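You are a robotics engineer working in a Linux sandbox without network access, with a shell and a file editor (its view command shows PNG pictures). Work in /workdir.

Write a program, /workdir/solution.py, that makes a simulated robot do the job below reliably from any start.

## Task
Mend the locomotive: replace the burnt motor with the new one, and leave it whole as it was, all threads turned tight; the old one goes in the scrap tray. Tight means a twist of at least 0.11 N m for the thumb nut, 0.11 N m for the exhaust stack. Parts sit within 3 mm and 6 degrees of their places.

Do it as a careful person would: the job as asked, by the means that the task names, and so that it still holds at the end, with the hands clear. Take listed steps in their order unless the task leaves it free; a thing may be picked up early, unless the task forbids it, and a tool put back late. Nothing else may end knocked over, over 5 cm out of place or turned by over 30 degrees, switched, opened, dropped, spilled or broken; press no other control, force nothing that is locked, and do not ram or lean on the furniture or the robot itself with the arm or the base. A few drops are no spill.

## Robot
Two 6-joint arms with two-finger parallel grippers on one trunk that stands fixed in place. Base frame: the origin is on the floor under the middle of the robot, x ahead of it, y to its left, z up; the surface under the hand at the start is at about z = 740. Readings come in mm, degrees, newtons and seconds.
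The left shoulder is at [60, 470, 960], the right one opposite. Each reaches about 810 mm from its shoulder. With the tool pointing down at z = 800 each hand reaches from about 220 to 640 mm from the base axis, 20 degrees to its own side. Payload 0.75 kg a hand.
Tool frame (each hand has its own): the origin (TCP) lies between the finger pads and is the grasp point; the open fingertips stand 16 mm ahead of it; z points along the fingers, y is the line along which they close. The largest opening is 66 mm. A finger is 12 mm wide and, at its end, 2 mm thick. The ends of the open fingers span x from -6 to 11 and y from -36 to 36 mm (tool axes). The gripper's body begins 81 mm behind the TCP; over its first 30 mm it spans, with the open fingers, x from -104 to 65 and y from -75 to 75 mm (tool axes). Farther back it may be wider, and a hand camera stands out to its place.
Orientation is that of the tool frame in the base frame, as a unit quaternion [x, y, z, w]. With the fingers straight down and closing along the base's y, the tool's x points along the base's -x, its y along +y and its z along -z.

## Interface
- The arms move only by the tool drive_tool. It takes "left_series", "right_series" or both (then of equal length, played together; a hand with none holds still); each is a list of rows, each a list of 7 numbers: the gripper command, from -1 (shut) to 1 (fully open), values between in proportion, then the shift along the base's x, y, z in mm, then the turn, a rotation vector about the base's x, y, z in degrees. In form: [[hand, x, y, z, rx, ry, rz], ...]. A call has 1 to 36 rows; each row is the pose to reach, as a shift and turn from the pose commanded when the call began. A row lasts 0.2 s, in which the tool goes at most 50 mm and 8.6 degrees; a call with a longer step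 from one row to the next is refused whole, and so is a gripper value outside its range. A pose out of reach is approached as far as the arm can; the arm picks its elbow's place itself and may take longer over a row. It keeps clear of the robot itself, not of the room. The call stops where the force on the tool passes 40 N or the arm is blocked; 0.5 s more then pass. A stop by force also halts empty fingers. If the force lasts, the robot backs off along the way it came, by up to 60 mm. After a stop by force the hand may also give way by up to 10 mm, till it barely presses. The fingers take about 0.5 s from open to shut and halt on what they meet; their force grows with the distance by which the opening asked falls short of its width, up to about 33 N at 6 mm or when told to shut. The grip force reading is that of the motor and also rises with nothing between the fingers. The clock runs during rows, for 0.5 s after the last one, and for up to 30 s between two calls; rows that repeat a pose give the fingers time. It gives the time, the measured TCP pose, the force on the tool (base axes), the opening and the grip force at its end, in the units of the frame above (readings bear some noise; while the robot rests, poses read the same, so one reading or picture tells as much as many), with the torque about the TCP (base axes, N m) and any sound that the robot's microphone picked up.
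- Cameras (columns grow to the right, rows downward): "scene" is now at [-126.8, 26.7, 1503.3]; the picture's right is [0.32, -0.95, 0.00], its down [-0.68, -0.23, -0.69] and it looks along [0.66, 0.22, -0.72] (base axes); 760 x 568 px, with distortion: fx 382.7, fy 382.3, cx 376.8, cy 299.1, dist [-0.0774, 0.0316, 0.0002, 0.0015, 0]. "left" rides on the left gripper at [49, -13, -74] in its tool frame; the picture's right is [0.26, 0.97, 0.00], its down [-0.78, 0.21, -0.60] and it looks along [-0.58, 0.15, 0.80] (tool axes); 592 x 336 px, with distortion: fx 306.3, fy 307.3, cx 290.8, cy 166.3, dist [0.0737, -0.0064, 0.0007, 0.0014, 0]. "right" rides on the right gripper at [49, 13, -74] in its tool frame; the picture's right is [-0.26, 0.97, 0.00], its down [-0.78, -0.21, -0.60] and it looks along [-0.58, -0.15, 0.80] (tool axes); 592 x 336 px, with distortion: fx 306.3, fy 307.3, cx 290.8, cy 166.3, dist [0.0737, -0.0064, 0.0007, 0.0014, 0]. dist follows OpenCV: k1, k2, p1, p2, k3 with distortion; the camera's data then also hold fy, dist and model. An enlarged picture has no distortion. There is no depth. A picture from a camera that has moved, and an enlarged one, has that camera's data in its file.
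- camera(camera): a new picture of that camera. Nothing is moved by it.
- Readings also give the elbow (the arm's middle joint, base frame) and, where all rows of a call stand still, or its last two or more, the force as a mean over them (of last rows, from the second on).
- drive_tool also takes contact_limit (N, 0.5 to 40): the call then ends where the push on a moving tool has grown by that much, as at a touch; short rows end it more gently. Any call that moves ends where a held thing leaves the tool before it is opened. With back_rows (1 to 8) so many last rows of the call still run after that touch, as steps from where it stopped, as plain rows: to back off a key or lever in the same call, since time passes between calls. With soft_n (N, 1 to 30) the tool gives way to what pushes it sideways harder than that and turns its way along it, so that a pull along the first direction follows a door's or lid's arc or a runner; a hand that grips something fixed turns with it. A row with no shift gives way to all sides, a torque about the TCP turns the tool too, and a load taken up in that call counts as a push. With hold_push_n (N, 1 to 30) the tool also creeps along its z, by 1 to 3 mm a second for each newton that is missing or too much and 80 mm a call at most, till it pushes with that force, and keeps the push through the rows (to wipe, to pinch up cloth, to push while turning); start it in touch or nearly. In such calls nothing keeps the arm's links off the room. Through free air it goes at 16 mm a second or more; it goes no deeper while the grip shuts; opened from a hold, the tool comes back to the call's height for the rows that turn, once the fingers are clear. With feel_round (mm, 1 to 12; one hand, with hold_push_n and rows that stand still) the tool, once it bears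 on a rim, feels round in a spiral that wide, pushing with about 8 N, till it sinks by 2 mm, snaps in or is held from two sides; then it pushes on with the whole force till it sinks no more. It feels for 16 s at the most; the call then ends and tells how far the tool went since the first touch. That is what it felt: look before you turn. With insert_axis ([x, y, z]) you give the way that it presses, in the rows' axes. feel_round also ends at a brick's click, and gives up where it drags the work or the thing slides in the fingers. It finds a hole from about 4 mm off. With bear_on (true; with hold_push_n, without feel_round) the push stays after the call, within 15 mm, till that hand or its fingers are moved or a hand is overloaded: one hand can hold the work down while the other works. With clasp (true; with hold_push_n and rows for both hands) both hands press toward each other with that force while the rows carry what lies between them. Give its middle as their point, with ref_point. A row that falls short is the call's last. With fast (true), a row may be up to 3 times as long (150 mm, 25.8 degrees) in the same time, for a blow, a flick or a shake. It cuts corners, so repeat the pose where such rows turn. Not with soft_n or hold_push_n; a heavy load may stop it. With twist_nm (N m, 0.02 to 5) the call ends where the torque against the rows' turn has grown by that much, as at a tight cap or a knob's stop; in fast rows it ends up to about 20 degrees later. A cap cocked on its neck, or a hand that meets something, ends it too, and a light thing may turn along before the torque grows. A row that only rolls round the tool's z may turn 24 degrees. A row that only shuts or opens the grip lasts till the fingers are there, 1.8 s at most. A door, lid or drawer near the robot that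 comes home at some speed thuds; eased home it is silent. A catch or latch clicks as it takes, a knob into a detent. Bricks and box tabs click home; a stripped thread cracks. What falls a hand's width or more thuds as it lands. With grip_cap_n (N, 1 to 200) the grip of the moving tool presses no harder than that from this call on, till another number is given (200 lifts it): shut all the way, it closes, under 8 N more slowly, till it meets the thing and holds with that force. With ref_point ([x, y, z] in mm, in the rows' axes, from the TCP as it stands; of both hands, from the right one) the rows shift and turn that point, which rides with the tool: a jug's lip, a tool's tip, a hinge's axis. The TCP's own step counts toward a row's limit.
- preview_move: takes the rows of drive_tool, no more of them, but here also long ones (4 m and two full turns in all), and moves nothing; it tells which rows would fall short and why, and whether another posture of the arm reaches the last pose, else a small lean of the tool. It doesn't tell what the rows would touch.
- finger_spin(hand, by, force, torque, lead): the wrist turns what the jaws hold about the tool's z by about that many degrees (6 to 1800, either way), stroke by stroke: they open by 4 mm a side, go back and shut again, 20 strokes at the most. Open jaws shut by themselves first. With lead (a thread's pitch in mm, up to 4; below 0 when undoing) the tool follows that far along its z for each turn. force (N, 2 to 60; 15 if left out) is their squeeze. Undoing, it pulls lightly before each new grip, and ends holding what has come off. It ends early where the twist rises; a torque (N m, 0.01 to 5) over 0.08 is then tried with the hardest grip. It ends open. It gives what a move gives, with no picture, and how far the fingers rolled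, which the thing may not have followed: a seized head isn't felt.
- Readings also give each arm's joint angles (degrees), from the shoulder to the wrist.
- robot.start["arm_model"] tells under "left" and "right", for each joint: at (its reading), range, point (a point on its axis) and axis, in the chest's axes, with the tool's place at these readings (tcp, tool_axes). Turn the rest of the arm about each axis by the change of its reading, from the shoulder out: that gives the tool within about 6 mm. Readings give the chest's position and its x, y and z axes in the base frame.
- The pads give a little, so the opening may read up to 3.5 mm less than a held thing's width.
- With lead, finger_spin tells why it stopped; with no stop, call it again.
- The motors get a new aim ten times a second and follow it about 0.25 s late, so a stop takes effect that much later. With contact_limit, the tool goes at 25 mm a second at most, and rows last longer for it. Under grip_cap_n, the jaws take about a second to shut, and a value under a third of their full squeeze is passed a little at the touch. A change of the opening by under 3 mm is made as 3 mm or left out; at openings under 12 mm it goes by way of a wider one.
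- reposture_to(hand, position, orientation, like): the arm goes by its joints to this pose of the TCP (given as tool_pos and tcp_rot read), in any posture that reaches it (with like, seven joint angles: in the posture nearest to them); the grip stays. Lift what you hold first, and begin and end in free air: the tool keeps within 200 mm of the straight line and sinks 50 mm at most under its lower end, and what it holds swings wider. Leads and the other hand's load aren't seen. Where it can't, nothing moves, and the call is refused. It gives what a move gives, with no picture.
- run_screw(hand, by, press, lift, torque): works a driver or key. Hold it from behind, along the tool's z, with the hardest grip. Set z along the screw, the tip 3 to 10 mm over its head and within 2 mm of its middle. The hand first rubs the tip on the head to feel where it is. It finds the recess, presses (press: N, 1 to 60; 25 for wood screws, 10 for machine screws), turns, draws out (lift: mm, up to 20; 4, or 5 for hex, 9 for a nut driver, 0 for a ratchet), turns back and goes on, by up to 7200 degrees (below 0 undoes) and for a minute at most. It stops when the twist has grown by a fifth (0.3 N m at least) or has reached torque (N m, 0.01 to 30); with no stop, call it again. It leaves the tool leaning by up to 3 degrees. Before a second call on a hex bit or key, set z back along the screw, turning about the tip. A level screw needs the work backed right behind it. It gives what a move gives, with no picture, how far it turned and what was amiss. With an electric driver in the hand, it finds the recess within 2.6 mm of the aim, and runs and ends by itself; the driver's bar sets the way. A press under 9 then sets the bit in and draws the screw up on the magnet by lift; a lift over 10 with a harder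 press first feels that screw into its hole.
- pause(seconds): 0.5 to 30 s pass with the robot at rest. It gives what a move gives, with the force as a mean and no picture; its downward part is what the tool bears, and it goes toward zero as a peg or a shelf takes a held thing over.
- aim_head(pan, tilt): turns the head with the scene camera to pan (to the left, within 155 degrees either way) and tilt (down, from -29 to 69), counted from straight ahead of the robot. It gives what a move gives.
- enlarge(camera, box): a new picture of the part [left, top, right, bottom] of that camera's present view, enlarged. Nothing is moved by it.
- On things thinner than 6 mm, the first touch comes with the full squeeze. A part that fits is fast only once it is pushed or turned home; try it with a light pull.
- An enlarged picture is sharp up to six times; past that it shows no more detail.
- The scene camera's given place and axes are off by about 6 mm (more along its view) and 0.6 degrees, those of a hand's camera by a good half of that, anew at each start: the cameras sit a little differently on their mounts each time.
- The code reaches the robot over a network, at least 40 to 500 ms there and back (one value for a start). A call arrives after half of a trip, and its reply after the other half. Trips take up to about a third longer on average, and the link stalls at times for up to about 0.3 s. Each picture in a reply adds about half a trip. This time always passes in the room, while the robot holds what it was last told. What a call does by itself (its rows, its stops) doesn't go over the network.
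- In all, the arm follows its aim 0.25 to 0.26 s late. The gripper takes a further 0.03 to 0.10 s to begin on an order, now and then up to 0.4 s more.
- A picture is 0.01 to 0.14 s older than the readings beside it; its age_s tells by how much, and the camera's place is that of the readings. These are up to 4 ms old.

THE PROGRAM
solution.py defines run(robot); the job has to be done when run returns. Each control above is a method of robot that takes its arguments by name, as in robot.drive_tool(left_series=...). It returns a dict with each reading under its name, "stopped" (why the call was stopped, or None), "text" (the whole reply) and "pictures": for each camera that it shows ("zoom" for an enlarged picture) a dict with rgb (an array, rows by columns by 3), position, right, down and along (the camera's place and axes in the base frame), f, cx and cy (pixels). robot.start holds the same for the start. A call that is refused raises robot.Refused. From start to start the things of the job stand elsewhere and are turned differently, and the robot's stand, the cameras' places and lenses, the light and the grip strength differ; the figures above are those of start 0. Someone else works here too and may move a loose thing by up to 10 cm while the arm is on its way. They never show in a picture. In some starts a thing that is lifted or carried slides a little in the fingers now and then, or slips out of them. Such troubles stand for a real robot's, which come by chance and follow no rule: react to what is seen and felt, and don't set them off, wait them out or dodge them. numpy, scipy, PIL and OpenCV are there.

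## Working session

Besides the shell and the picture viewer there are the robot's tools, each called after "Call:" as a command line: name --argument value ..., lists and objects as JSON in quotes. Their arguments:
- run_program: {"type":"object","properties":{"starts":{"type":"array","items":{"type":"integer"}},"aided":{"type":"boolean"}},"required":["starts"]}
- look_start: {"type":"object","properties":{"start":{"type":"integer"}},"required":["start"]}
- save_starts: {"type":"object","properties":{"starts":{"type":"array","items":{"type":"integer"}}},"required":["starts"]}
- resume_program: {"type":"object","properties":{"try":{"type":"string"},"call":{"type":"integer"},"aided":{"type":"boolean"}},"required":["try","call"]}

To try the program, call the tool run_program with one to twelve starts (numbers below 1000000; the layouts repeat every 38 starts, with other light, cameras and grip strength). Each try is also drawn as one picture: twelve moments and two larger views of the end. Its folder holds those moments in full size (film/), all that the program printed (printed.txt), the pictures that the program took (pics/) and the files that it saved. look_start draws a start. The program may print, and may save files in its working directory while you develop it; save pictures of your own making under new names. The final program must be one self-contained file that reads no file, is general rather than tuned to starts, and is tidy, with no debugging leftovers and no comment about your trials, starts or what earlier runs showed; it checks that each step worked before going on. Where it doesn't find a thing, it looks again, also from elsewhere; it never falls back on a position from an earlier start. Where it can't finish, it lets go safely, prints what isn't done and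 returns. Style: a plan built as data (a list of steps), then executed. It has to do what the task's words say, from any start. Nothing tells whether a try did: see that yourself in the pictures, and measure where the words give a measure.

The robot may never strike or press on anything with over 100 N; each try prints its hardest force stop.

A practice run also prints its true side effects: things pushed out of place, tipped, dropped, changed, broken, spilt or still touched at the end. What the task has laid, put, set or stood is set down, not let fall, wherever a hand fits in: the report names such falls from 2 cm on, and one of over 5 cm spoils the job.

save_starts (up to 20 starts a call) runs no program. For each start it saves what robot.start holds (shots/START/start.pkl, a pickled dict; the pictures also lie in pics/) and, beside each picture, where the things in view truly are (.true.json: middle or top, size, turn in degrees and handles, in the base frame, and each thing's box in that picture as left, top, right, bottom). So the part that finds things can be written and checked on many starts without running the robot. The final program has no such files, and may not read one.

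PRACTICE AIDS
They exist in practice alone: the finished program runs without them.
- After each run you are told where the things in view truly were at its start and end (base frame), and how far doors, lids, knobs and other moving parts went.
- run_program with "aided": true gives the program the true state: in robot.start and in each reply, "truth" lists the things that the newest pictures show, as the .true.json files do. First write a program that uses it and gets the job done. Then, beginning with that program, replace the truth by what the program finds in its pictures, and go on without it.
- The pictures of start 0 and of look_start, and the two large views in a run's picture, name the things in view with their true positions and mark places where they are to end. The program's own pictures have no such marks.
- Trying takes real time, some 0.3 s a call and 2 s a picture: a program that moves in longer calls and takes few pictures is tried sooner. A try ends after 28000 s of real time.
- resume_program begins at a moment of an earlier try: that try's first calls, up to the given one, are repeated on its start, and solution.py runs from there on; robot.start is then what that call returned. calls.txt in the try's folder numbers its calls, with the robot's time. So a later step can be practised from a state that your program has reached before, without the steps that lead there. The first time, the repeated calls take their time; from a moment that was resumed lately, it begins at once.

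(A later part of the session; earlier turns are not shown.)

```bash
cd /workdir; sed -n 1,345p dev/job.py
```

```text
from world import *
import copy
import functools
import itertools


# ---------------------------------------------------------------- ways to move

EASY_REACH, REACH, FULL_REACH = 575.0, 585.0, 595.0         # from shoulder to wrist: to look, to carry, and at most
PITCHES = [sign * pitch for pitch in (0, 6, 12, 18, 26, 34, 42, 48, 56, 66, 78, 90, 102, 114, 132, 138, 156, 180) for sign in (1, -1)][1:-1]
FINE_LEAN, MOST_LEAN = 45.0, 60.0       # of the tool from the vertical: for fine work, and at all
GRASP_SHIFTS = ((0, 0), (0, 3), (-8, 0))        # for a fallen part: toward its top, and back along the tool
WAY_LEVEL = 930.0           # the tool's height on its way to and from rest
STROKE = 153.0              # the last joint turns a thread from this angle to its opposite
SWING = 25.0                # a leant hand starts a thread about the vertical, from this angle to its opposite
SKEW = 0.955                # the angle between the tool's z and the line from the wrist to the pads
RESISTING, TIGHT, ENOUGH = 0.1, 0.21, 0.15      # N m: a thread begins to bear; it is tight; it will do where the fingers slip
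FREE_HEIGHT = 4.5           # how far over its place a part rests on its thread's start
ATTEMPTS = 5
SEEKING = [(0, 0, 0)] * 2 + [rot((0, 0, yaw)) @ (1.1, 0, 0) for yaw in (180, 300, 60, 240, 0, 120)]        # aims round a part's place


def lattice(x, y, z, spacing):
    axes = [np.linspace(low, high, math.ceil((high - low) / spacing) + 1) for low, high in (x, y, z)]
    return np.stack(np.meshgrid(*axes), -1).reshape(-1, 3)


FINGER_POINTS = np.vstack([lattice((np.interp(z, (-70, 16), (-32, -0.5)), np.interp(z, (-70, -43, -30, 16), (27, 25, 19, 9.4))),
                                   (np.interp(z, (-30, 16), (4, 0)), np.interp(z, (-43, -30, 16), (46, 22, 2))), (z, z), 7)
                           for z in (16, 10, 4, -2, -8, -14, -20, -26, -32, -38, -44, -56, -70)])
BODY_POINTS = np.vstack([lattice((-104, 65), (-75, 75), (z, z), 14) for z in (-81, -111)] + [lattice((30, 74), (-38, 38), (-74, -56), 18)])


@functools.lru_cache
def gripper_points(*gaps):
    return np.vstack([(FINGER_POINTS + (0, gap / 2, 0)) * (1, s, 1) for s in (-1, 1) for gap in gaps] + [BODY_POINTS])


def box_distance(points, bounds):
    return np.sqrt(sum((x - np.clip(x, low, high)) ** 2 for x, low, high in zip(points.T, *bounds)))


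def rolled(grasp, angle):
    """A grasp turned about the line from the wrist to the pads."""
    return grasp @ twist(np.r_[0, 0, 0, rot((0, SKEW, 0)) @ (0, 0, angle)], PAD)


def is_leant(tool):
    return tilt_of(tool) < 177.8


@dataclass
class Move:
    name: str
    hand: Hand
    grasp: np.ndarray           # the tool's pose in the part's frame
    start: np.ndarray           # the part's poses
    end: np.ndarray
    prepares: bool = False      # whether it only makes another move possible


class Planner:
    """Chooses hands, grasps, resting places and ways."""

    def __init__(self, world):
        self.world = world
        self.care = 1.0         # scales the room that the gripper has to have

    def clearance(self, points, without=None):
        """How far each point is from the nearest thing."""
        distances = [box_distance(points, bounds) for bounds in FIXED_BOXES]
        distances += [box_distance(apply(self.world.hands[0].frame, points), TRUNK)]
        distances += [box_distance(apply(inv(T), points), bounds) for name, T in self.world.at.items() if name != without
                      for bounds in PARTS[name].walls or [PARTS[name].bounds]]
        return np.min(distances, axis=0)

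    def allows(self, hand, tool, name, room):
        """Whether the hand can open, close and lift the part at this pose; the room it needs grows from the fingertips back."""
        part = PARTS[name]
        if abs(tool[2, 1]) > 0.25 or max(hand.stretch(tool), hand.stretch(raised(tool, part.lift))) > REACH:
            return False
        try:
            postures = [hand.joints_for(raised(tool, height), False) for height in (0, max(part.lift + 40, WAY_LEVEL - tool[2, 3]))]
        except Trouble:
            return False
        if any(wrist_bend(q) < 0.3 or abs(q[5]) > 165 - 0.5 * (180 - tilt_of(tool)) for q in postures):
            return False
        points = gripper_points(part.opening, part.width - 2)
        return (self.clearance(apply(tool, points), name) > 0.01 + self.care * room * (16 - points[:, 2])).all()

    def poses_allowed(self, hand, name, grasp, places, parking=False):
        """Those poses of a part, at the first place that has any, in which the hand can hold it; the easiest first.

        For parking there has to be room to spare; otherwise the hand's camera has to look down on the work.
        """
        for room, place in itertools.product((0.14, 0.08) if parking else (0.05,), places):
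            poses = [T for T in turned(place, PARTS[name])
                     if (parking or (T @ grasp @ hand.mount)[2, 2] < -0.32) and self.allows(hand, T @ grasp, name, room)]
            if poses:
                return sorted(poses, key=lambda T: abs(hand.joints_for(T @ grasp, False)[5]))
        return []

    def grasps(self, name, source, tilt, lean=MOST_LEAN):
        """The hands and grasps that can take a part at the source and bring it to this tilt, with its pose; the most upright first."""
        part = PARTS[name]
        leans = {pitch: max(abs(abs(pitch) - angle) for angle in (tilt_of(source), tilt)) for pitch in PITCHES}
        pitches = [pitch for pitch in sorted(leans, key=leans.get) if leans[pitch] < lean]
        hands = sorted(self.world.hands, key=lambda hand: np.linalg.norm(hand.shoulder - source[:3, 3]))
        shifts = sorted({(0, 0), (part.leeway, 0)}) if upright(source) else GRASP_SHIFTS
        for pitch, hand, (up, back), spin in itertools.product(pitches, hands, shifts, part.spins):
            grasp = pose((0, 0, part.hold + up), downward(spin) @ rot((0, pitch, 0))) @ pose(-PAD - (0, 0, back))
            for start in self.poses_allowed(hand, name, grasp, [source])[:1]:
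                yield hand, grasp, start

    def deliver(self, name, grasps, places, prepares=False):
        """The move with the first of these grasps that serves at one of the places, or None."""
        for hand, grasp, start in grasps:
            for end in self.poses_allowed(hand, name, grasp, places, underside(name, places[0]) < OVER_BOARD):
                return Move(name, hand, grasp, start, end, prepares)
        return None

    def transfer(self, name, source, places, prepares=False):
        grasps = self.grasps(name, source, tilt_of(places[0]), MOST_LEAN if prepares else FINE_LEAN)
        return self.deliver(name, grasps, places, prepares)

    def into_tray(self, name, source):
        """The move of a part into the tray, standing or lying as it does now, or None."""
        floor = self.world.at["tray"] @ pose((0, 0, TRAY_FLOOR))
        return self.transfer(name, source, [floor @ T for T in resting_poses(PARTS[name]) if abs(tilt_of(T) - tilt_of(source)) < 45])

    def onto_stud(self, name, source):
        """The move of a threaded part to its place, gripped for the first stroke, or None; a leant hand holds it square in mid-stroke."""
        hand, grasp = self.screwing(name, starting=True)
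        grasp, yaw = (grasp, SWING) if is_leant(grasp) else (rolled(grasp, -STROKE), 0)
        starts = self.poses_allowed(hand, name, grasp, [source])
        return Move(name, hand, grasp, starts[0], pose(PARTS[name].place, rot((0, 0, yaw)))) if starts else None

    def stopover(self, name, plan_from):
        """A move that stands a part on the board, if it can be where a plan can be made; else one that lays it ready for that; or None."""
        source, spots, rests = self.world.at[name], self.spots(name, 40), resting_poses(PARTS[name])
        righting, laying = (list(self.grasps(name, source, tilt)) for tilt in (0, 90))
        if not righting and not laying:
            return None
        stands = [T for T in rests if upright(T)][::3]
        good = list(itertools.islice((spot @ T for spot in spots for T in stands if plan_from(spot @ T)), 8))
        near = [spot for spot in spots if np.linalg.norm(spot[:2, 3] - source[:2, 3]) < 200]
        if not upright(source):
            good += [spot @ T for spot in spots[:8] + near[:8] for T in stands]
        if not good:
            return None
        lays = filter(None, (self.deliver(name, laying, [spot @ T], True) for spot in near for T in rests if abs(tilt_of(T) - 90) < 5))
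        useful = (move for move in itertools.islice(lays, 40) if self.transfer(name, move.end, good, True))
        return self.deliver(name, righting, good, True) or next(useful, None)

    def clearing(self, name):
        """The move of a loose neighbour that gives a part more room, or None."""
        middle = apply(self.world.at[name], PARTS[name].mark)

        def distance(other, T):
            return box_distance(apply(inv(T), middle), PARTS[other].bounds)

        neighbours = {other: distance(other, T) for other, T in self.world.at.items() if other in self.world.loose - {name, "tray"}}
        for other in sorted(neighbours, key=neighbours.get):
            spots = [T for T in self.spots(other) if distance(other, T) > 120] if neighbours[other] < 100 else []
            move = spots and self.transfer(other, self.world.at[other], spots, True)
            if move:
                return move
        return None

    def first_of(self, *plans):
        """The first of these plans that can be made; each comes with the care that it is made with."""
        for plan, care in plans:
            self.care = care
            result = plan()
            if result:
                return result
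        raise Trouble("no hand has the room or the reach")

    def next_move(self, name, plan_from):
        """The planned move of a part from where it is, or else one that prepares it."""
        direct = functools.partial(plan_from, self.world.at[name])
        stopover, clearing = functools.partial(self.stopover, name, plan_from), functools.partial(self.clearing, name)
        return self.first_of((direct, 1), (stopover, 1), (direct, 0.6), (stopover, 0.6), (clearing, 1), (direct, 0.2), (stopover, 0.2))

    def crampedness(self, name, spots):
        """For each spot: the share of the places round it at which the chassis or the trunk leaves the fingers no room."""
        part = PARTS[name]

        def room(points):
            points = (spots[:, None] + points).reshape(-1, 3)
            distances = box_distance(points, CHASSIS_BOX), box_distance(apply(self.world.hands[0].frame, points), TRUNK)
            return np.min(distances, axis=0).reshape(len(spots), -1).min(1)

        grasp = pose((0, 0, part.hold + part.leeway), downward(part.spins[0])) @ pose(-PAD)
        near = (np.linalg.norm(spots[:, None] - spots, axis=2) < 100) & (room(lattice(*part.bounds.T, 30)) > 0)
        return near @ (room(apply(grasp, gripper_points(part.opening))) < 3).astype(float) / (near.sum(1) + 1)

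    def spots(self, name, spacing=15):
        """Places on the board for a part: the roomy ones first, and of those the near ones."""
        bounds, inward = PARTS[name].bounds, np.array([1, -1]) * PARTS[name].margin
        spots = lattice(BOARD_X + inward - bounds[:, 0], BOARD_Y + inward - bounds[:, 1], (BOARD_TOP, BOARD_TOP), spacing)
        others = [(BLOCK_BOX, 40), (CHASSIS_BOX, 60 + 0.6 * bounds[1, 2])]
        for other, T in self.world.at.items():
            if other != name and other not in self.world.fitted:
                corners = apply(T, PARTS[other].shape.corners)
                tallest = max(bounds[1, 2], corners[:, 2].max() - BOARD_TOP)
                others.append((np.array([corners.min(0), corners.max(0)]), (60 if other in ("tray", "new motor") else 30) + 0.6 * tallest))
        room = np.min([box_distance(spots[:, :2], (area - bounds[::-1])[:, :2]) / wanted for area, wanted in others], axis=0)
        from_trunk = apply(self.world.hands[0].frame, spots)[:, 0] + bounds[0, 0] - TRUNK[1, 0]
        cost = np.linalg.norm(spots - PARTS[name].place, axis=1) + 0.5 * np.maximum(spots[:, 0], -60)
        cost += 600 * np.maximum(1 - room, 0) + 25 * np.maximum(45 - from_trunk, 0)
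        if PARTS[name].likeness != ROUND:
            cost += 3000 * self.crampedness(name, spots)
        poses = [pose(spots[k]) for k in np.argsort(cost) if room[k] > 0.15 and from_trunk[k] > 20]
        if not poses:
            raise Trouble(f"there is no room for the {name}")
        return poses

    def spot_for(self, hand, name, grasp):
        """The part's pose at the best spot at which this grasp can stand it, or else lay it."""
        fallen = [spot @ T for spot in self.spots(name, 40) for T in resting_poses(PARTS[name]) if not upright(T)]
        stand, lay = (functools.partial(self.poses_allowed, hand, name, grasp, places, True) for places in (self.spots(name), fallen))
        return self.first_of((stand, 1), (stand, 0.6), (stand, 0.2), (lay, 1), (lay, 0.2))[0]

    def screwing(self, name, starting=False):
        """The hand for a threaded part, and its grasp in the middle of a stroke: upright, or leant as far as reach asks."""
        part = PARTS[name]
        hand = min(self.world.hands, key=lambda hand: np.linalg.norm(hand.shoulder - part.place))
        away = part.place - hand.shoulder
        for lean in np.arange(0, 20, 0.5):
            turn = downward(math.degrees(math.atan2(away[1], away[0]))) @ rot((0, -lean - SKEW, 0))
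            grasp = pose((0, 0, part.hold + 0.12 * lean), turn) @ pose(-PAD)
            if starting:
                tool = raised(pose(part.place, rot((0, 0, SWING))) @ grasp, part.entry + 2)
            else:
                grasp = raised(grasp, part.rim if is_leant(grasp) else 0)
                tool = raised(pose(part.place) @ grasp, part.entry + 2)
            if hand.stretch(tool) < min(EASY_REACH + 3 + 1.3 * lean, FULL_REACH):
                return hand, grasp
        raise Trouble(f"no hand reaches the {name}")

    def way(self, hand, T):
        """The corners of a low way to T that goes up, across and down, clear of everything and within the joints' ranges."""
        points = gripper_points(hand.gap)
        if self.world.held:
            _, name, grip = self.world.held
            points = np.vstack([points, apply(grip, lattice(*PARTS[name].bounds.T, 12))])
        start = hand.pose
        usual = min(max(start[2, 3], T[2, 3]), WAY_LEVEL)
        for room, level in itertools.product((12, 4), (*np.arange(usual, 1150, 15), *np.arange(usual - 15, 800, -15))):
            up, over = (raised(end, max(0, level - end[2, 3])) for end in (start, T))
            try:
                path = hand.line(hand.joints_for(up), over, 18)
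            except Trouble:
                continue
            if all(self.clearance(apply(hand.pose_at(q), points)).min() > room for q in path):
                return [corner for corner, end in ((up, start), (over, T)) if corner[2, 3] > end[2, 3] + 2] + [T]
        raise Trouble("there is no clear way")

    def viewpoint(self, hand, T, target):
        """The pose at or beside T from which the camera tells best where the target on the locomotive is."""
        view, rated = copy.copy(hand.last_view), []
        for shift in lattice((-65, 65), (-65, 65), (0, 0), 65):
            tool = pose(shift) @ T
            things = self.world.things(hand, tool)
            view.pose = tool @ hand.mount
            points, normal, _, _ = outline(view, list(things.values()), [k for k, name in enumerate(things) if name in self.world.loco], 10)
            J = jacobian(view, points, normal, target) if len(points) else np.zeros((0, 6))
            doubt = math.sqrt(np.trace(np.linalg.inv(J.T @ J / 9 + np.eye(6) / 9)[:3, :3]))
            rated.append((doubt + 0.003 * np.linalg.norm(shift) + 0.2 * max(0, hand.stretch(tool) - REACH), tool))
        return min(rated, key=lambda r: r[0])[1]


# ---------------------------------------------------------------- the work

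class Mender:
    """The steps of the job. Each of them can be taken up again from wherever it broke off."""

    def __init__(self, robot):
        self.hands = [Hand(robot, name) for name in ("left", "right")]
        self.world = World(robot, self.hands)
        self.planner = Planner(self.world)
        self.undone = {name: 0.0 for name, part in PARTS.items() if part.thread}      # degrees from tight

    def travel(self, hand, T):
        for corner in self.planner.way(hand, T):
            hand.move(corner)

    def rest_pose(self, hand):
        return inv(hand.frame) @ pose((330, 500 * hand.side, 1060), downward())

    def busy_hands(self):
        return [hand for hand in self.hands if np.linalg.norm(offset(hand.pose, self.rest_pose(hand))[:3]) > 40]

    def rest(self):
        for hand in self.busy_hands():
            self.travel(hand, self.rest_pose(hand))
            hand.restate()

    def go_to_look(self, hand, x, y, z, yaw):
        """Bring a hand to a pose that is given for the left one, or as near to it as it gets with ease."""
        self.travel(hand, hand.within(pose((x, y * hand.side, z), downward(yaw * hand.side)), EASY_REACH))

    def orient(self, hand):
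        """Learn a hand's errors anew, from two views of the locomotive."""
        hand.forget_errors()
        for look in ((-130, 110, 960, -30), (-90, 40, 950, 0)):
            self.go_to_look(hand, *look)
            self.world.take_bearings(hand)
        self.rest()

    # ---- taking and leaving

    def take(self, hand, name, T, grasp):
        """Close the fingers on a part that is at T."""
        part, world = PARTS[name], self.world
        over = apply(T, part.shape.corners)[:, 2].max() - apply(T @ grasp, PAD)[2] + 26
        if abs(hand.gap - part.opening) > 3:
            hand.set_gap(part.opening)
        self.travel(hand, raised(T @ grasp, over))
        for _ in range(3):
            if name in world.fitted:
                world.take_bearings(hand)
            else:
                T = world.sight_loose(hand, hand.view(), name, T)
            miss = offset(hand.pose, raised(T @ grasp, over))
            if np.linalg.norm(miss[:2]) < 4 and np.linalg.norm(miss[3:]) < 1.2:
                break
            hand.move(raised(T @ grasp, over))
        world.at[name] = T
        goal = apply(T @ grasp, PAD)
        hand.ease(goal + (0, 0, over - 8), PAD, 1.0, 0.1)
        hand.plumb(goal, PAD, 7)
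        hand.ease(goal, PAD, 1.0, 0.5)
        hand.set_gap(0)
        if not -4 < hand.gap - part.width < 1.5:
            raise Trouble(f"the fingers did not close on the {name}")

    def pick_up(self, hand, name):
        """Lift a gripped part straight up, till it is clear."""
        world, start = self.world, hand.pose
        height = PARTS[name].lift if world.on_chassis(name) else 25
        world.held = hand, name, inv(start) @ world.forget(name)
        world.fitted.discard(name)
        hand.plumb(apply(start, PAD) + (0, 0, 16), PAD, 6)
```

```bash
cd /workdir; sed -n 345,680p dev/job.py
```

```text
        hand.plumb(apply(start, PAD) + (0, 0, 16), PAD, 6)
        hand.move(raised(start, height), 12)

    def release(self, T):
        """Let go of the held part, which rests at T, and rise clear of it."""
        hand, name, _ = self.world.held
        self.world.held, self.world.at[name] = None, T
        self.withdraw(hand, name)

    def withdraw(self, hand, name):
        hand.restate()
        hand.set_gap(PARTS[name].opening)
        top = apply(self.world.at[name], PARTS[name].shape.corners)[:, 2].max()
        hand.move(raised(hand.pose, top - apply(hand.pose, PAD)[2] + 26), 10)

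    def fetch(self, name, plan_from):
        """Pick up a part as planned from where it is, if need be after moves that prepare this; returns its planned end pose."""
        for _ in range(7):
            move = self.planner.next_move(name, plan_from)
            self.take(move.hand, move.name, move.start, move.grasp)
            self.pick_up(move.hand, move.name)
            if not move.prepares:
                return move.end
            self.set_down(move.end)
            self.rest()
            self.world.survey()
        raise Trouble(f"the {name} does not lie right for any hand")

    def set_down(self, T, onto=None):
        """Stand the held part at T, on the board or on a loose thing."""
        world = self.world
        hand, name, grip = world.held
        self.travel(hand, raised(T @ inv(grip), 30))
        view = hand.view()
        world.sight_held(view)
        if onto:
            world.sight_loose(hand, view, onto, world.at[onto])
        grip = world.held[2]
        hand.move(raised(T @ inv(grip), 7), 8)
        for leeway in (6, 15):      # a part that has slid in the fingers touches down early
            hand.press(3)
            if (hand.pose @ grip)[2, 3] < T[2, 3] + leeway:
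                return self.release(T)
        raise Trouble(f"the {name} does not come down")

    def hover(self, T, height, within):
        """Hold the part at this height over its place, where its pose is T."""
        for _ in range(3):
            hand, _, grip = self.world.held
            hand.move(raised(T @ inv(grip), height), 12)
            self.world.sight_over_place()
            miss = offset(hand.pose @ self.world.held[2], T)
            if np.linalg.norm(miss[:2]) < within and np.linalg.norm(miss[3:5]) < 1.8 and abs(miss[5]) < 0.3 * within:
                return

    def seat(self, T):
        """Bring the held part down onto its place, where its pose is T."""
        world = self.world
        hand, name, grip = world.held
        part = PARTS[name]
        key = apply(T, part.key)
        home = key + (0, 0, FREE_HEIGHT if part.thread else 0)
        beside = pose(part.berth) @ T
        self.travel(hand, self.planner.viewpoint(hand, raised(beside @ inv(grip), part.lift), key))
        world.sight_held(world.take_bearings(hand))
        self.hover(beside, part.lift, 4)
        for aside in SEEKING:
            self.hover(beside, part.entry + 10, 2.5)
            point = apply(world.held[2], part.key)
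            hand.ease(key + aside + (0, 0, part.entry + 5), point, 0.35, 0.1)
            hand.plumb(home + aside + (0, 0, 1), point, 3.5)
            hand.press(4)
            miss = apply(hand.pose, point) - home
            if miss[2] < 2.8 and np.linalg.norm(miss[:2]) < 4:
                return
            hand.restate()
            hand.plumb(key + (*miss[:2], part.entry + 8), point)
        raise Trouble(f"the {name} does not go home")

    # ---- threads

    def stroke(self, hand, name, grasp, angle, **options):
        """Turn the gripped part about its thread, as far as the last joint allows; positive angles tighten."""
        start = hand.rolled
        end = np.clip(start + angle, -STROKE - 5, STROKE + 5)
        try:
            hand.roll(PARTS[name].place + apply(grasp, PAD), end - start, 17, **options)
        finally:
            self.undone[name] = max(0, self.undone[name] + start - hand.rolled)

    def grip_thread(self, hand, name, grasp, angle):
        """Take a threaded part on its stud, rolled by this angle from the middle of the stroke."""
        part = PARTS[name]
        self.take(hand, name, raised(pose(part.place), 3.0 * min(1, self.undone[name] / part.thread)), rolled(grasp, angle))

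    def regrip(self, hand, name, grasp, angle):
        """Let go, roll back over the part and take it anew."""
        self.withdraw(hand, name)
        hand.roll(apply(hand.pose, PAD), angle - hand.rolled, 24)
        self.grip_thread(hand, name, grasp, angle)

    def unscrew(self, hand, name, grasp):
        """Turn a threaded part till it is free of its stud; the last stroke begins where the thread still holds."""
        part = PARTS[name]
        self.grip_thread(hand, name, grasp, STROKE)
        for _ in range(16):
            remaining = part.thread - self.undone[name]
            self.stroke(hand, name, grasp, -min(2 * STROKE, remaining if remaining > 40 else math.inf))
            if self.undone[name] > part.thread + 1.6 * STROKE and self.comes_off(hand, name):
                self.undone[name] = part.thread
                return
            self.regrip(hand, name, grasp, STROKE)
        raise Trouble(f"the {name} does not come off")

    def comes_off(self, hand, name):
        """Lift a little: whether the gripped part leaves the chassis behind. If not, it is set back."""
        start, grip = apply(hand.pose, PAD), inv(hand.pose) @ raised(pose(PARTS[name].place), FREE_HEIGHT)
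        hand.plumb(start + (0, 0, 6), PAD, 3)
        try:
            if self.world.height_over_place(hand, name, grip) > FREE_HEIGHT + 2.5:
                self.world.at[name] = hand.pose @ grip
                return True
        except Trouble as trouble:
            print(f"Unsure whether the {name} is free: {trouble}.")
        hand.plumb(start, PAD, 3.5)
        return False

    def start_thread(self, hand, name, grasp):
        """Bring a threaded part onto its stud. A leant hand would cock it in a stroke, so it first turns it about the vertical."""
        part, world = PARTS[name], self.world
        end = self.fetch(name, lambda source: self.planner.onto_stud(name, source))
        self.seat(end)
        world.held, world.at[name], self.undone[name] = None, pose(part.place), part.thread
        world.fitted.add(name)
        if rotvec(end)[2] > 1:
            hand.swivel(np.array(part.place), -2 * SWING)
            self.undone[name] -= 2 * SWING
        if part.rim and is_leant(grasp):
            self.regrip(hand, name, grasp, -STROKE)

    def tighten(self, hand, name, grasp):
        """Turn a threaded part on; whether it came tight."""
        running = [0.12]
        for _ in range(13):
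            self.stroke(hand, name, grasp, 2 * STROKE, twist_nm=RESISTING)
            resists = hand.stopped or hand.torque > np.median(running) + RESISTING
            if not resists:
                running.append(hand.torque)
            self.regrip(hand, name, grasp, -STROKE)
            if resists:
                torque = self.nip_up(hand, name, grasp, np.median(running))
                if torque > ENOUGH:
                    print(f"The {name} took a twist of {torque:.2f} N m.")
                    return True
                self.regrip(hand, name, grasp, -STROKE)
        return False

    def nip_up(self, hand, name, grasp, running):
        """Turn on in small steps till the thread is tight; returns the greatest twist, less that of free running."""
        torques = []
        for step in range(16):
            self.stroke(hand, name, grasp, 4 if step < 3 else 8)
            torques.append(hand.torque - running)
            peak = max(torques)
            slipping = peak > ENOUGH and step > 3 and max(torques[-2:]) < peak - 0.06
            if peak > TIGHT or slipping or (step > 5 and peak < 0.5 * RESISTING):
                break
        return peak

    # ---- the steps

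    def get_ready(self, _):
        for hand in self.busy_hands():
            hand.move(self.rest_pose(hand))
            hand.restate()
        self.world.find_loco()
        self.world.survey(PARTS)
        for hand in self.hands:
            hand.set_gap(OPEN_GAP)
            self.go_to_look(hand, -150, 210, 900, 0)
            self.world.calibrate(hand)
            self.orient(hand)

    def set_aside(self, name):
        if not self.world.on_chassis(name):
            return
        spots = self.planner.spots(name)
        if name in self.undone and name in self.world.fitted:
            hand, grasp = self.planner.screwing(name)
            end = self.planner.spot_for(hand, name, rolled(grasp, -STROKE))
            self.unscrew(hand, name, grasp)
            self.pick_up(hand, name)
        else:
            end = self.fetch(name, lambda source: self.planner.transfer(name, source, spots))
        self.set_down(end)

    def scrap(self, name):
        if "tray" not in self.world.at:
            self.look_for("tray")
        if name not in self.world.scrapped:
            self.set_down(self.fetch(name, lambda source: self.planner.into_tray(name, source)), "tray")
            self.rest()
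        if not self.world.check_scrapped(name):
            raise Trouble(f"the {name} is not seen in the tray")

    def put_on(self, name):
        if name not in self.world.fitted:
            end = self.fetch(name, lambda source: self.planner.transfer(name, source, [pose(PARTS[name].place)]))
            self.seat(end)
            self.release(end)
            self.rest()
        if not self.world.check_fitted(name):
            raise Trouble(f"the {name} is not seen in its place")

    def screw_on(self, name):
        part, world = PARTS[name], self.world
        hand, grasp = self.planner.screwing(name)
        if name in world.fitted:
            self.grip_thread(hand, name, grasp, -STROKE)
        else:
            self.start_thread(hand, name, grasp)
        tight = self.tighten(hand, name, grasp)
        self.withdraw(hand, name)
        world.at[name] = pose(part.place)
        self.rest()
        if not tight or self.undone[name] > 0.2 * part.thread:
            self.set_aside(name)
            raise Trouble(f"the {name} does not screw home")

    # ---- when things go wrong

    def look_for(self, name):
        """Search with the hands' cameras for a part that the scene camera does not show."""
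        for hand in self.hands:
            for x, y, yaw in ((-150, 60, 0), (-60, 120, 90), (-150, 240, 0), (-60, 330, -90)):
                self.go_to_look(hand, x, y, 990, yaw)
                hand.set_gap(OPEN_GAP)
                if self.world.search([hand.view()], name, hand):
                    return self.rest()
            self.rest()
        self.world.last_tiles[name] = None
        raise Trouble(f"the {name} is not to be found")

    def free_hands(self, name):
        """Stand a held part on the board, open the fingers and bring the hands to rest."""
        world = self.world
        if world.held and world.held[0].holds:
            hand, held, grip = world.held
            hand.move(raised(hand.pose, PARTS[held].lift), 8)
            if "tray" not in world.at:
                world.survey(["tray"])
            self.set_down(self.planner.spot_for(hand, held, inv(grip)))
        world.held = None
        for hand in self.busy_hands():
            hand.set_gap(PARTS[name].opening if name in PARTS else OPEN_GAP)
            hand.move(raised(hand.pose, 50), 12)
        self.rest()

    def recover(self, name, thoroughly):
        """Free the hands, and see anew where the part and all else is; to be thorough, also where the hands are."""
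        world = self.world
        self.free_hands(name)
        if name not in PARTS:
            return
        world.fitted.discard(name)
        world.survey(PARTS)
        if name not in world.at and not (name == "burnt motor" and world.check_scrapped(name)):
            self.look_for(name)
        if name in self.undone and world.off_place(name) < 7:
            world.at[name] = pose(PARTS[name].place)
            world.fitted.add(name)
        elif name not in world.scrapped and world.off_place(name) < 4:
            world.check_fitted(name)
        for hand in self.hands if thoroughly else ():
            self.orient(hand)

    def perform(self, action, name):
        """Do a step; after a trouble, sort things out and try again."""
        for attempt in range(ATTEMPTS):
            try:
                if attempt or (name in self.world.loose and name not in self.world.at):
                    self.recover(name, attempt > 1)
                action(self, name)
                self.rest()
                return self.world.survey()
            except Exception as trouble:        # a refusal of the robot, or a fit that breaks down, is met in the same way
                print(f"Trouble with the {name}: {trouble}.")
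        raise Trouble(f"giving up on the {name}")

    def let_go(self, name):
        """Leave things safe: put down what is held, if need be where it is, and take the hands away."""
        for _ in range(2):
            try:
                return self.free_hands(name)
            except Exception as trouble:
                print(f"Trouble in letting go: {trouble}.")
                if self.world.held:
                    hand, self.world.held = self.world.held[0], None
                    hand.lower_till_touch()


PLAN = [
    (Mender.get_ready, "locomotive"),
    (Mender.set_aside, "cab"),
    (Mender.set_aside, "stack"),
    (Mender.set_aside, "bonnet"),
    (Mender.set_aside, "rear nut"),
    (Mender.set_aside, "front nut"),
    (Mender.set_aside, "ballast"),
    (Mender.scrap, "burnt motor"),
    (Mender.put_on, "new motor"),
    (Mender.put_on, "ballast"),
    (Mender.screw_on, "front nut"),
    (Mender.screw_on, "rear nut"),
    (Mender.put_on, "bonnet"),
    (Mender.screw_on, "stack"),
    (Mender.put_on, "cab"),
]


def run(robot):
    mender = Mender(robot)
    for index, (action, name) in enumerate(PLAN):
        try:
            mender.perform(action, name)
        except Trouble:
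            mender.let_go(name)
            print("Not done:", "; ".join(f"{action.__name__.replace('_', ' ')}: {name}" for action, name in PLAN[index:]))
            return
    print("The motor is replaced and the locomotive is whole again.")
```

```bash
cd /workdir; cat dev/parts.py; cat dev/t_shift.py; cat dev/t_plan.py; ls dev
```

```text
from vis import *
from dataclasses import dataclass


# ---------------------------------------------------------------- the things
# Work frame: the origin lies on the floor under the middle of the chassis, y points to the cab's end, z up.
# A loose part has its own frame, with the origin in the middle of its foot.

TABLE_TOP, BOARD_TOP, DECK_TOP, TRAY_FLOOR = 740.0, 752.0, 794.0, 4.0
OVER_BOARD = BOARD_TOP + 22         # a part that is higher does not rest on the board
BOARD_X, BOARD_Y = (-190.0, 120.0), (-380.0, 380.0)
GREY, WOOD, BEECH, SLEEPER = (135, 132, 130), (170, 130, 90), (175, 135, 85), (70, 52, 45)
BRASS, DULL_BRASS, STEEL, LEAD = (215, 170, 60), (130, 95, 26), (160, 155, 150), (150, 150, 165)
BLACK, SLATE, RED, GREEN, WHITE = (45, 43, 45), (85, 84, 90), (160, 50, 45), (55, 105, 60), (200, 192, 188)
TOP_COLOURS = [WOOD, SLATE, LEAD, GREEN]        # of the tops that a part may come to lie on, the board's aside
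TOP_LEVELS = [BOARD_TOP, TABLE_TOP, DECK_TOP, 803.3, 834.0, 856.0]


def around(half, middle=0.0):
    return middle - half, middle + half


def board_solids():
    solids = [(box(around(1000), around(1000), (700, TABLE_TOP)), WOOD), (box(BOARD_X, BOARD_Y, (TABLE_TOP, BOARD_TOP)), GREY),
              (box(around(20.1, 25), around(20.1, 190.4), (BOARD_TOP, 770)), BEECH), (drum(4.7, (769, 770.05), (25, 190.4), 12), SLEEPER)]
    solids += [(box(around(35.9), around(5.1, 29.1 * k), (BOARD_TOP, 755.2)), SLEEPER) for k in range(-4, 5)]
    for s in (-1, 1):
        solids += [(box(around(2, 17.5 * s), around(125.3), (755.2, 760)), BRASS),
                   (box(around(39.6), around(1.4, 109.5 * s), (BOARD_TOP, 771)), BEECH)]
        solids += [(box(around(8, 37.9 * t), around(8.9, 72.8 * s), (BOARD_TOP, 779.2)), BEECH) for t in (-1, 1)]
    return solids


def chassis_solids():
    solids = [(box(around(42.25), around(104.2), (792, DECK_TOP)), SLATE), (box(around(38.9), around(104.2), (782.3, 792)), BLACK),
              (box(around(27), around(104.2), (766, 782.3)), BLACK),
              (np.vstack([box(around(36.7), around(22.6, 72.2), [DECK_TOP]), box(around(34.3), around(20.2, 72.2), [803.3])]), WOOD),
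              (drum(5.4, (793, 794.05), (0, -14), 14), (15, 15, 15)),
              (drum(2.8, (DECK_TOP, 852.7), (0, -86.1), 12), DULL_BRASS), (drum(2, (852.7, 866.5), (0, -86.1), 10), STEEL)]
    for s in (-1, 1):
        solids += [(box(around(41.7), (104.2 * s, 107.4 * s), (766.8, DECK_TOP)), RED),
                   (box(around(11.8), (107.4 * s, 114.2 * s), (781.5, 790.7)), BLACK),
                   (box(around(38.8), around(6.3, 35.5 * s), (778.9, 788)), BRASS),
                   (box(around(8), around(1.4, 68 * s - 28.3), (DECK_TOP, 798.3)), BLACK),
                   (drum(4, (DECK_TOP, 824), (0, 32 * s - 14), 12), DULL_BRASS), (drum(2, (824, 844), (0, 32 * s - 14), 10), STEEL)]
        solids += [(box(around(1.4, 22 * s), around(8, y), (DECK_TOP, 798.3)), BLACK) for y in (22.1, -82.3)]
    inner, outer = (drum(radius, (DECK_TOP, 800.3), (0, -14), 16).reshape(2, 16, 3) for radius in (12.3, 15.45))
    return solids + [(np.vstack([ring[:, [k - 1, k]].reshape(-1, 3) for ring in (inner, outer)]), (225, 218, 205)) for k in range(16)]


def cab_solids():
    arch = [(41.3 * t, 104.2 - 8.1 * t * t) for t in np.linspace(-1, 1, 11)] + [(-41.3, 94.1), (41.3, 94.1)]
    solids = [(box(around(39.2), around(25.05), (0, 95)), GREEN), (np.array([(x, y, z) for y in around(27.15) for x, z in arch]), WHITE),
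              (box(around(27.9), (-35.9, -25.05), (62.2, 65.1)), GREEN), (box(around(39.6), around(10.1), (29.5, 42.7)), (200, 110, 70)),
              (box(around(39.5), around(18.3), (57.6, 87.3)), BRASS), (box(around(39.7), around(16.45), (59.45, 85.45)), BLACK)]
    for s in (-1, 1):
        solids += [(box(around(12.3, 18.1 * s), around(25.35), (69.5, 89.4)), BRASS),
                   (box(around(10.45, 18.1 * s), around(25.55), (71.35, 87.55)), BLACK)]
    return solids


def bonnet_solids():
    solids = [(box(around(26.1), around(72.1), (0, 62)), GREEN), (box(around(20.1), (-72.9, -72.1), (7.8, 54.4)), (110, 80, 35)),
              (drum(3.2, (61, 62.05), (0, -58), 12), (15, 20, 15))]
    return solids + [(box(around(27.1), around(1.25, y), (19.6, 26.6)), BRASS) for y in (28.3, -15.9, -60.1)]


def motor_solids(can, cap):
    return [(drum(12.05, (15, 40.3)), can), (drum(12.05, (40.3, 45)), cap), (drum(3.8, (0, 15), sides=12), DULL_BRASS)]


def tray_solids():
    corners = [drum(radius, [z], (x, y), 12) for radius, z in ((4.5, 0), (6.3, 2.5), (7, 22)) for x in (-38, 38) for y in (-48, 48)]
    return [(np.vstack(corners), (150, 50, 45))]


def finger_solids(s):
    tip = [(9.4, -0.1, 16.2), (9.4, 1.6, 16.2), (-0.5, -0.1, 15.7), (-0.5, 1.6, 15.7),
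           (15.2, 4.55, -30), (18.6, 21.9, -30), (-16.8, 4.4, -30), (-16.8, 21.9, -30)]
    root = [(15.2, 4, -30.1), (19, 23, -30.1), (-17, 4, -30.1), (-17, 23, -30.1),
            (-32, 7.5, -70), (-32, 45, -70), (26, 5, -70), (26, 45, -70)]
    knuckle = drum(12, (4, 46), (15, -46), 12)[:, [0, 2, 1]]
    return [(np.array(corners) * (1, s, 1), colour) for corners, colour in ((tip, (35, 32, 30)), (root, None), (knuckle, None))]


BOARD, CHASSIS = Shape(board_solids()), Shape(chassis_solids())
FINGERS = {s: Shape(finger_solids(s)) for s in (-1, 1)}
BACKDROP = Shape([(box(around(900), around(900), (400, 410)), (400, 400, 400))])
ROUND = tuple(range(0, 360, 30))


@dataclass
class Part:
    shape: Shape
    colour: tuple               # a colour that tells it from the board ...
    mark: tuple                 # ... and the middle of what has it
    likeness: tuple = (0,)      # turns about its upright axis that leave it alike
    place: tuple = None         # its foot on the chassis
    hold: float = 0.0           # the height at which the pads take it ...
    spins: tuple = (0,)         # ... with the tool turned by one of these
    width: float = 0.0          # between the pads
    opening: float = 0.0        # of the fingers that come and go
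    entry: float = 0.0          # how far over its place it meets its guides ...
    key: tuple = (0, 0, 0)      # ... with this point
    lift: float = 0.0           # how far over its place it is clear of the rest
    thread: float = 0.0         # degrees for which its thread surely holds
    rim: float = 0.0            # how much higher a leant hand takes it to turn it: there the pads can rock on it
    leeway: float = 0.0         # how much higher it may be taken where the fingers lack room
    berth: tuple = (0, 0, 0)    # how far aside it comes down, till it is near its guides
    stand: tuple = None         # its foot in the block that is made for it
    tumbles: tuple = ()         # the tilts, about its y, at which it can rest after a fall
    margin: float = 12.0        # how far from the board's edges it is put down
    walls: tuple = ()           # the boxes that hold it, if it is hollow

    @property
    def bounds(self):
        return np.array([self.shape.corners.min(0), self.shape.corners.max(0)])

    @property
    def spread(self):
        """How far from its mark its colour may show best."""
        return max(8.0, 0.3 * np.ptp(self.bounds, axis=0).max())


def nut(y):
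    shape = Shape([(drum(10, (4, 12)), (150, 115, 40)), (drum(5.5, (0, 4), sides=14), DULL_BRASS),
                   (drum(2.3, (11, 12.05), sides=12), (70, 45, 12))])
    return Part(shape, (190, 145, 40), (0, 0, 9), ROUND, (0, y, 834), 11, (0,), 20, 34, 12, lift=32, thread=2130, tumbles=(42, 90, 180))


def motor(can, cap, colour, mark, stand=None):
    shape = Shape(motor_solids(can, cap))
    return Part(shape, colour, mark, ROUND, (0, -14, 779), 33, (0,), 24, 40, 15, lift=45, stand=stand, tumbles=(90, 180))


PARTS = {
    "cab": Part(Shape(cab_solids()), GREEN, (0, 0, 45), (0,), (0, 72.3, DECK_TOP), 82, (0, 180), 52, 66, 10, lift=78, berth=(0, 5, 0),
                tumbles=(89, -89)),
    "stack": Part(Shape([(drum(7.9, (0, 30)), (30, 30, 30)), (drum(9.55, (30, 33)), (150, 115, 40)), (drum(6.8, (32, 33.1)), BLACK)]),
                  (22, 22, 22), (0, 0, 14), ROUND, (0, -86.1, 856), 13, (0,), 17, 42, 12, lift=32, thread=1650, rim=18,
                  tumbles=(87, 180)),
    "bonnet": Part(Shape(bonnet_solids()), GREEN, (0, 0, 40), (0,), (0, -28.1, DECK_TOP), 42, (90, -90), 52, 66, 14, (0, -40, 45), 90,
                   leeway=13),
    "rear nut": nut(18),
    "front nut": nut(-46),
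    "ballast": Part(Shape([(box(around(14.9), around(42), (0, 10)), LEAD)]
                          + [(drum(3.1, (9, 10.05), (0, y), 12), BLACK) for y in (-32, 32)]),
                    (120, 120, 138), (0, 0, 8), (0,), (0, -14, 824), 9, (90, -90), 30, 46, 22, lift=42, margin=30),
    "burnt motor": motor((75, 50, 32), (75, 70, 72), (65, 50, 42), (0, 0, 32)),
    "new motor": motor((165, 160, 158), (200, 70, 60), (190, 62, 55), (0, 0, 43), (25, 190.4, 755)),
    "tray": Part(Shape(tray_solids()), (150, 50, 45), (0, 0, 14), (0, 180),
                 walls=[np.transpose([*sides, (0, 22)]) for s in (-1, 1)
                        for sides in ((around(3, 42 * s), around(55)), (around(45), around(3, 52 * s)))]),
}

# Boxes (low corner, high corner) that the gripper keeps out of: table, board, what is fixed on it and what may stand round it.
BLOCK_BOX, CHASSIS_BOX = np.array([[(5, 170, 740), (45, 211, 770)], [(-46, -126, 740), (46, 126, DECK_TOP)]], float)
FIXED_BOXES = np.array([[(-1000, -1000, 700), (1000, 1000, TABLE_TOP)], np.transpose([BOARD_X, BOARD_Y, (TABLE_TOP, BOARD_TOP)]),
                        BLOCK_BOX, CHASSIS_BOX, [(-37, 49, 740), (37, 95, 804)],
                        [(-4, 14, 740), (4, 22, 846)], [(-4, -50, 740), (4, -42, 846)], [(-3, -89, 740), (3, -83, 868)],
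                        [(185, -225, 740), (1000, 225, 1010)], [(330, -1000, 740), (1000, 1000, 1010)],
                        [(-1000, 490, 740), (1000, 1000, 880)], [(-1000, -1000, 740), (1000, -490, 880)]], float)
TRUNK = np.array([(-1000, -1000, 740), (200, 1000, 842)], float)         # in the base frame
"""offline: dry run of one step after somebody has shifted its part: t_shift.py SEED N name[,name]"""
import t_fall as F, t_dry as D
from t_dry import *
def shift(rng,name):
    w,p,part=D.M.world,D.M.planner,PARTS[name]; T0=w.at[name]
    for _ in range(999):
        T=pose(rot((0,0,rng.uniform(0,360)))@(rng.uniform(40,100),0,0))@T0; c=apply(T,part.shape.corners)
        if c[:,0].min()>-190 and c[:,0].max()<120 and np.abs(c[:,1]).max()<380 and p.clearance(apply(T,lattice(*part.bounds.T,8))*(1,1,0)+(0,0,765),name).min()>5: break
    w.at[name]=T; LOG.append('SHIFTED %s %d,%d>%d,%d'%(name,*T0[:2,3],*T[:2,3]))
F.tumble=shift
if __name__=='__main__':
    for s in (map(int,sys.argv[1].split(',')) if ',' in sys.argv[1] else range(int(sys.argv[1]),int(sys.argv[1])+int(sys.argv[2]))): F.one(s,sys.argv[3].replace('_',' ').split(','))
"""offline: plan the whole job for each known layout"""
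from off import *
import json, glob
def world_for(n):
    M=Mender(Fake(n)); tr={t['name']:t for f in glob.glob('/workdir/shots/%d/pics/*.true.json'%n) for t in (lambda d: d if isinstance(d,list) else d.get('things',d))(json.load(open(f))) if 'centre' in t}
    C=next(np.add(tr[k]['centre'],d) for k,d in (('locomotive chassis',0),('engine bonnet',(0,28,0)),('scrap tray',(-50,290,0)),('locomotive project board',(35,0,0)),('locomotive cab',(0,-68,0))) if k in tr)*(1.,1,0)
    for h in M.hands: h.frame=pose(C); h.q=h.joints_for(M.rest_pose(h))
    w=M.world; w.at['tray']=pose((50,-290,752)); m=tr.get('new motor',{'centre':C+(0,250,774),'tilt':0}); c=np.array(m['centre'])-C
    w.at['new motor']=pose((c[0],c[1],752)) if m['tilt']<45 else pose(c,rot((0,0,m['yaw']))@rot((0,90,0)))@pose((0,0,-22.5))
    return M,C
def tell(r):
    h,g,a,b=r.hand,r.grasp,r.start,r.end; return '%s%+d(%d,%d)'%(h.name[0],round(math.degrees(math.atan2(-(g[:3,:3].T@(0,0,1))[0],-g[2,2])*-1)),h.joints_for(a@g)[5],h.joints_for(b@g)[5])
def plan_all(M):
    w,p=M.world,M.planner; out=[]
    try:
      for act,name in PLAN[1:]:
        part=PARTS[name]; k=act.__name__; s=''; t=time.time()
        if k=='set_aside' and part.thread:
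            h,g=p.screwing(name); end=p.spot_for(h,name,rolled(g,-STROKE)); s='%s~%.1f'%(h.name[0],np.degrees(np.arccos(min(1,-g[2,2]))))
        else:
            sp=p.spots(name) if k=='set_aside' else [w.at['tray']@pose((0,0,4))] if k=='scrap' else [pose(part.place)]
            f=(lambda T:p.onto_stud(name,T)) if k=='screw_on' else (lambda T:p.into_tray(name,T)) if k=='scrap' else (lambda T:p.transfer(name,T,sp))
            for _ in range(5):
                r=p.next_move(name,f)
                if p.care<1: s+='CARE%.1f '%p.care
                if not r.prepares: break
                w.at[r.name]=r.end; s+='VIA '+r.name[:2]+tell(r)+'@%d,%d t%d '%(*r.end[:2,3],tilt_of(r.end)); r=None
            s+=tell(r) if k!='screw_on' else ''; end=r.end
        if k=='set_aside': s+='@%d,%d'%tuple(end[:2,3])+('LYING' if end[2,2]<.9 else '')
        (w.fitted.discard if k in('scrap','set_aside') else w.fitted.add)(name); k=='scrap' and w.scrapped.add(name)
        if time.time()-t>3: s+=' [%.0fs]'%(time.time()-t)
        w.at[name]=end; out.append(name[:2]+' '+s) if s else 0
    except Exception as e: out.append('FAIL %s %s %r'%(name,s,e))
    return ' | '.join(out)
if __name__=='__main__':
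  for n in map(int,sys.argv[1:]):
    M,C=world_for(n); t=time.time(); s=plan_all(M)
    print(n,C[:2],'%.0fs'%(time.time()-t),s,flush=True)
__pycache__
arm.py
arm_old.py
arm_v1.py
arm_v2.py
arm_v3.py
arm_v4.py
arm_v5.py
arm_v6.py
arm_v7.py
arm_v8.py
arm_v9.py
ba.py
build.py
crop.py
dbg.py
drops.py
ex.py
fing_ba.py
harness.py
in_ba.py
job.py
job_v1.py
job_v2.py
job_v3.py
job_v4.py
job_v5.py
job_v6.py
job_v7.py
job_v8.py
job_v9.py
kin.py
lib0.py
loco_ba.py
model.py
model2.py
mont.py
off.py
par.pkl
par2.pkl
parts.py
parts_v4.py
parts_v5.py
parts_v6.py
parts_v7.py
parts_v8.py
parts_v9.py
pic.py
resid.py
shots.py
sol_harness.py
sol_noise.py
sol_rim.py
sol_thread.py
solution_v7.py
solution_v8.py
solution_v9.py
t_dry.py
t_fall.py
t_find.py
t_moved.py
t_plan.py
t_search.py
t_shift.py
t_stud.py
t_tumble.py
trace.py
trace2.py
vis.py
vis_v5.py
vis_v6.py
vis_v7.py
vis_v8.py
vis_v9.py
world.py
world_v1.py
world_v2.py
world_v3.py
world_v4.py
world_v5.py
world_v6.py
world_v7.py
world_v8.py
world_v9.py
```

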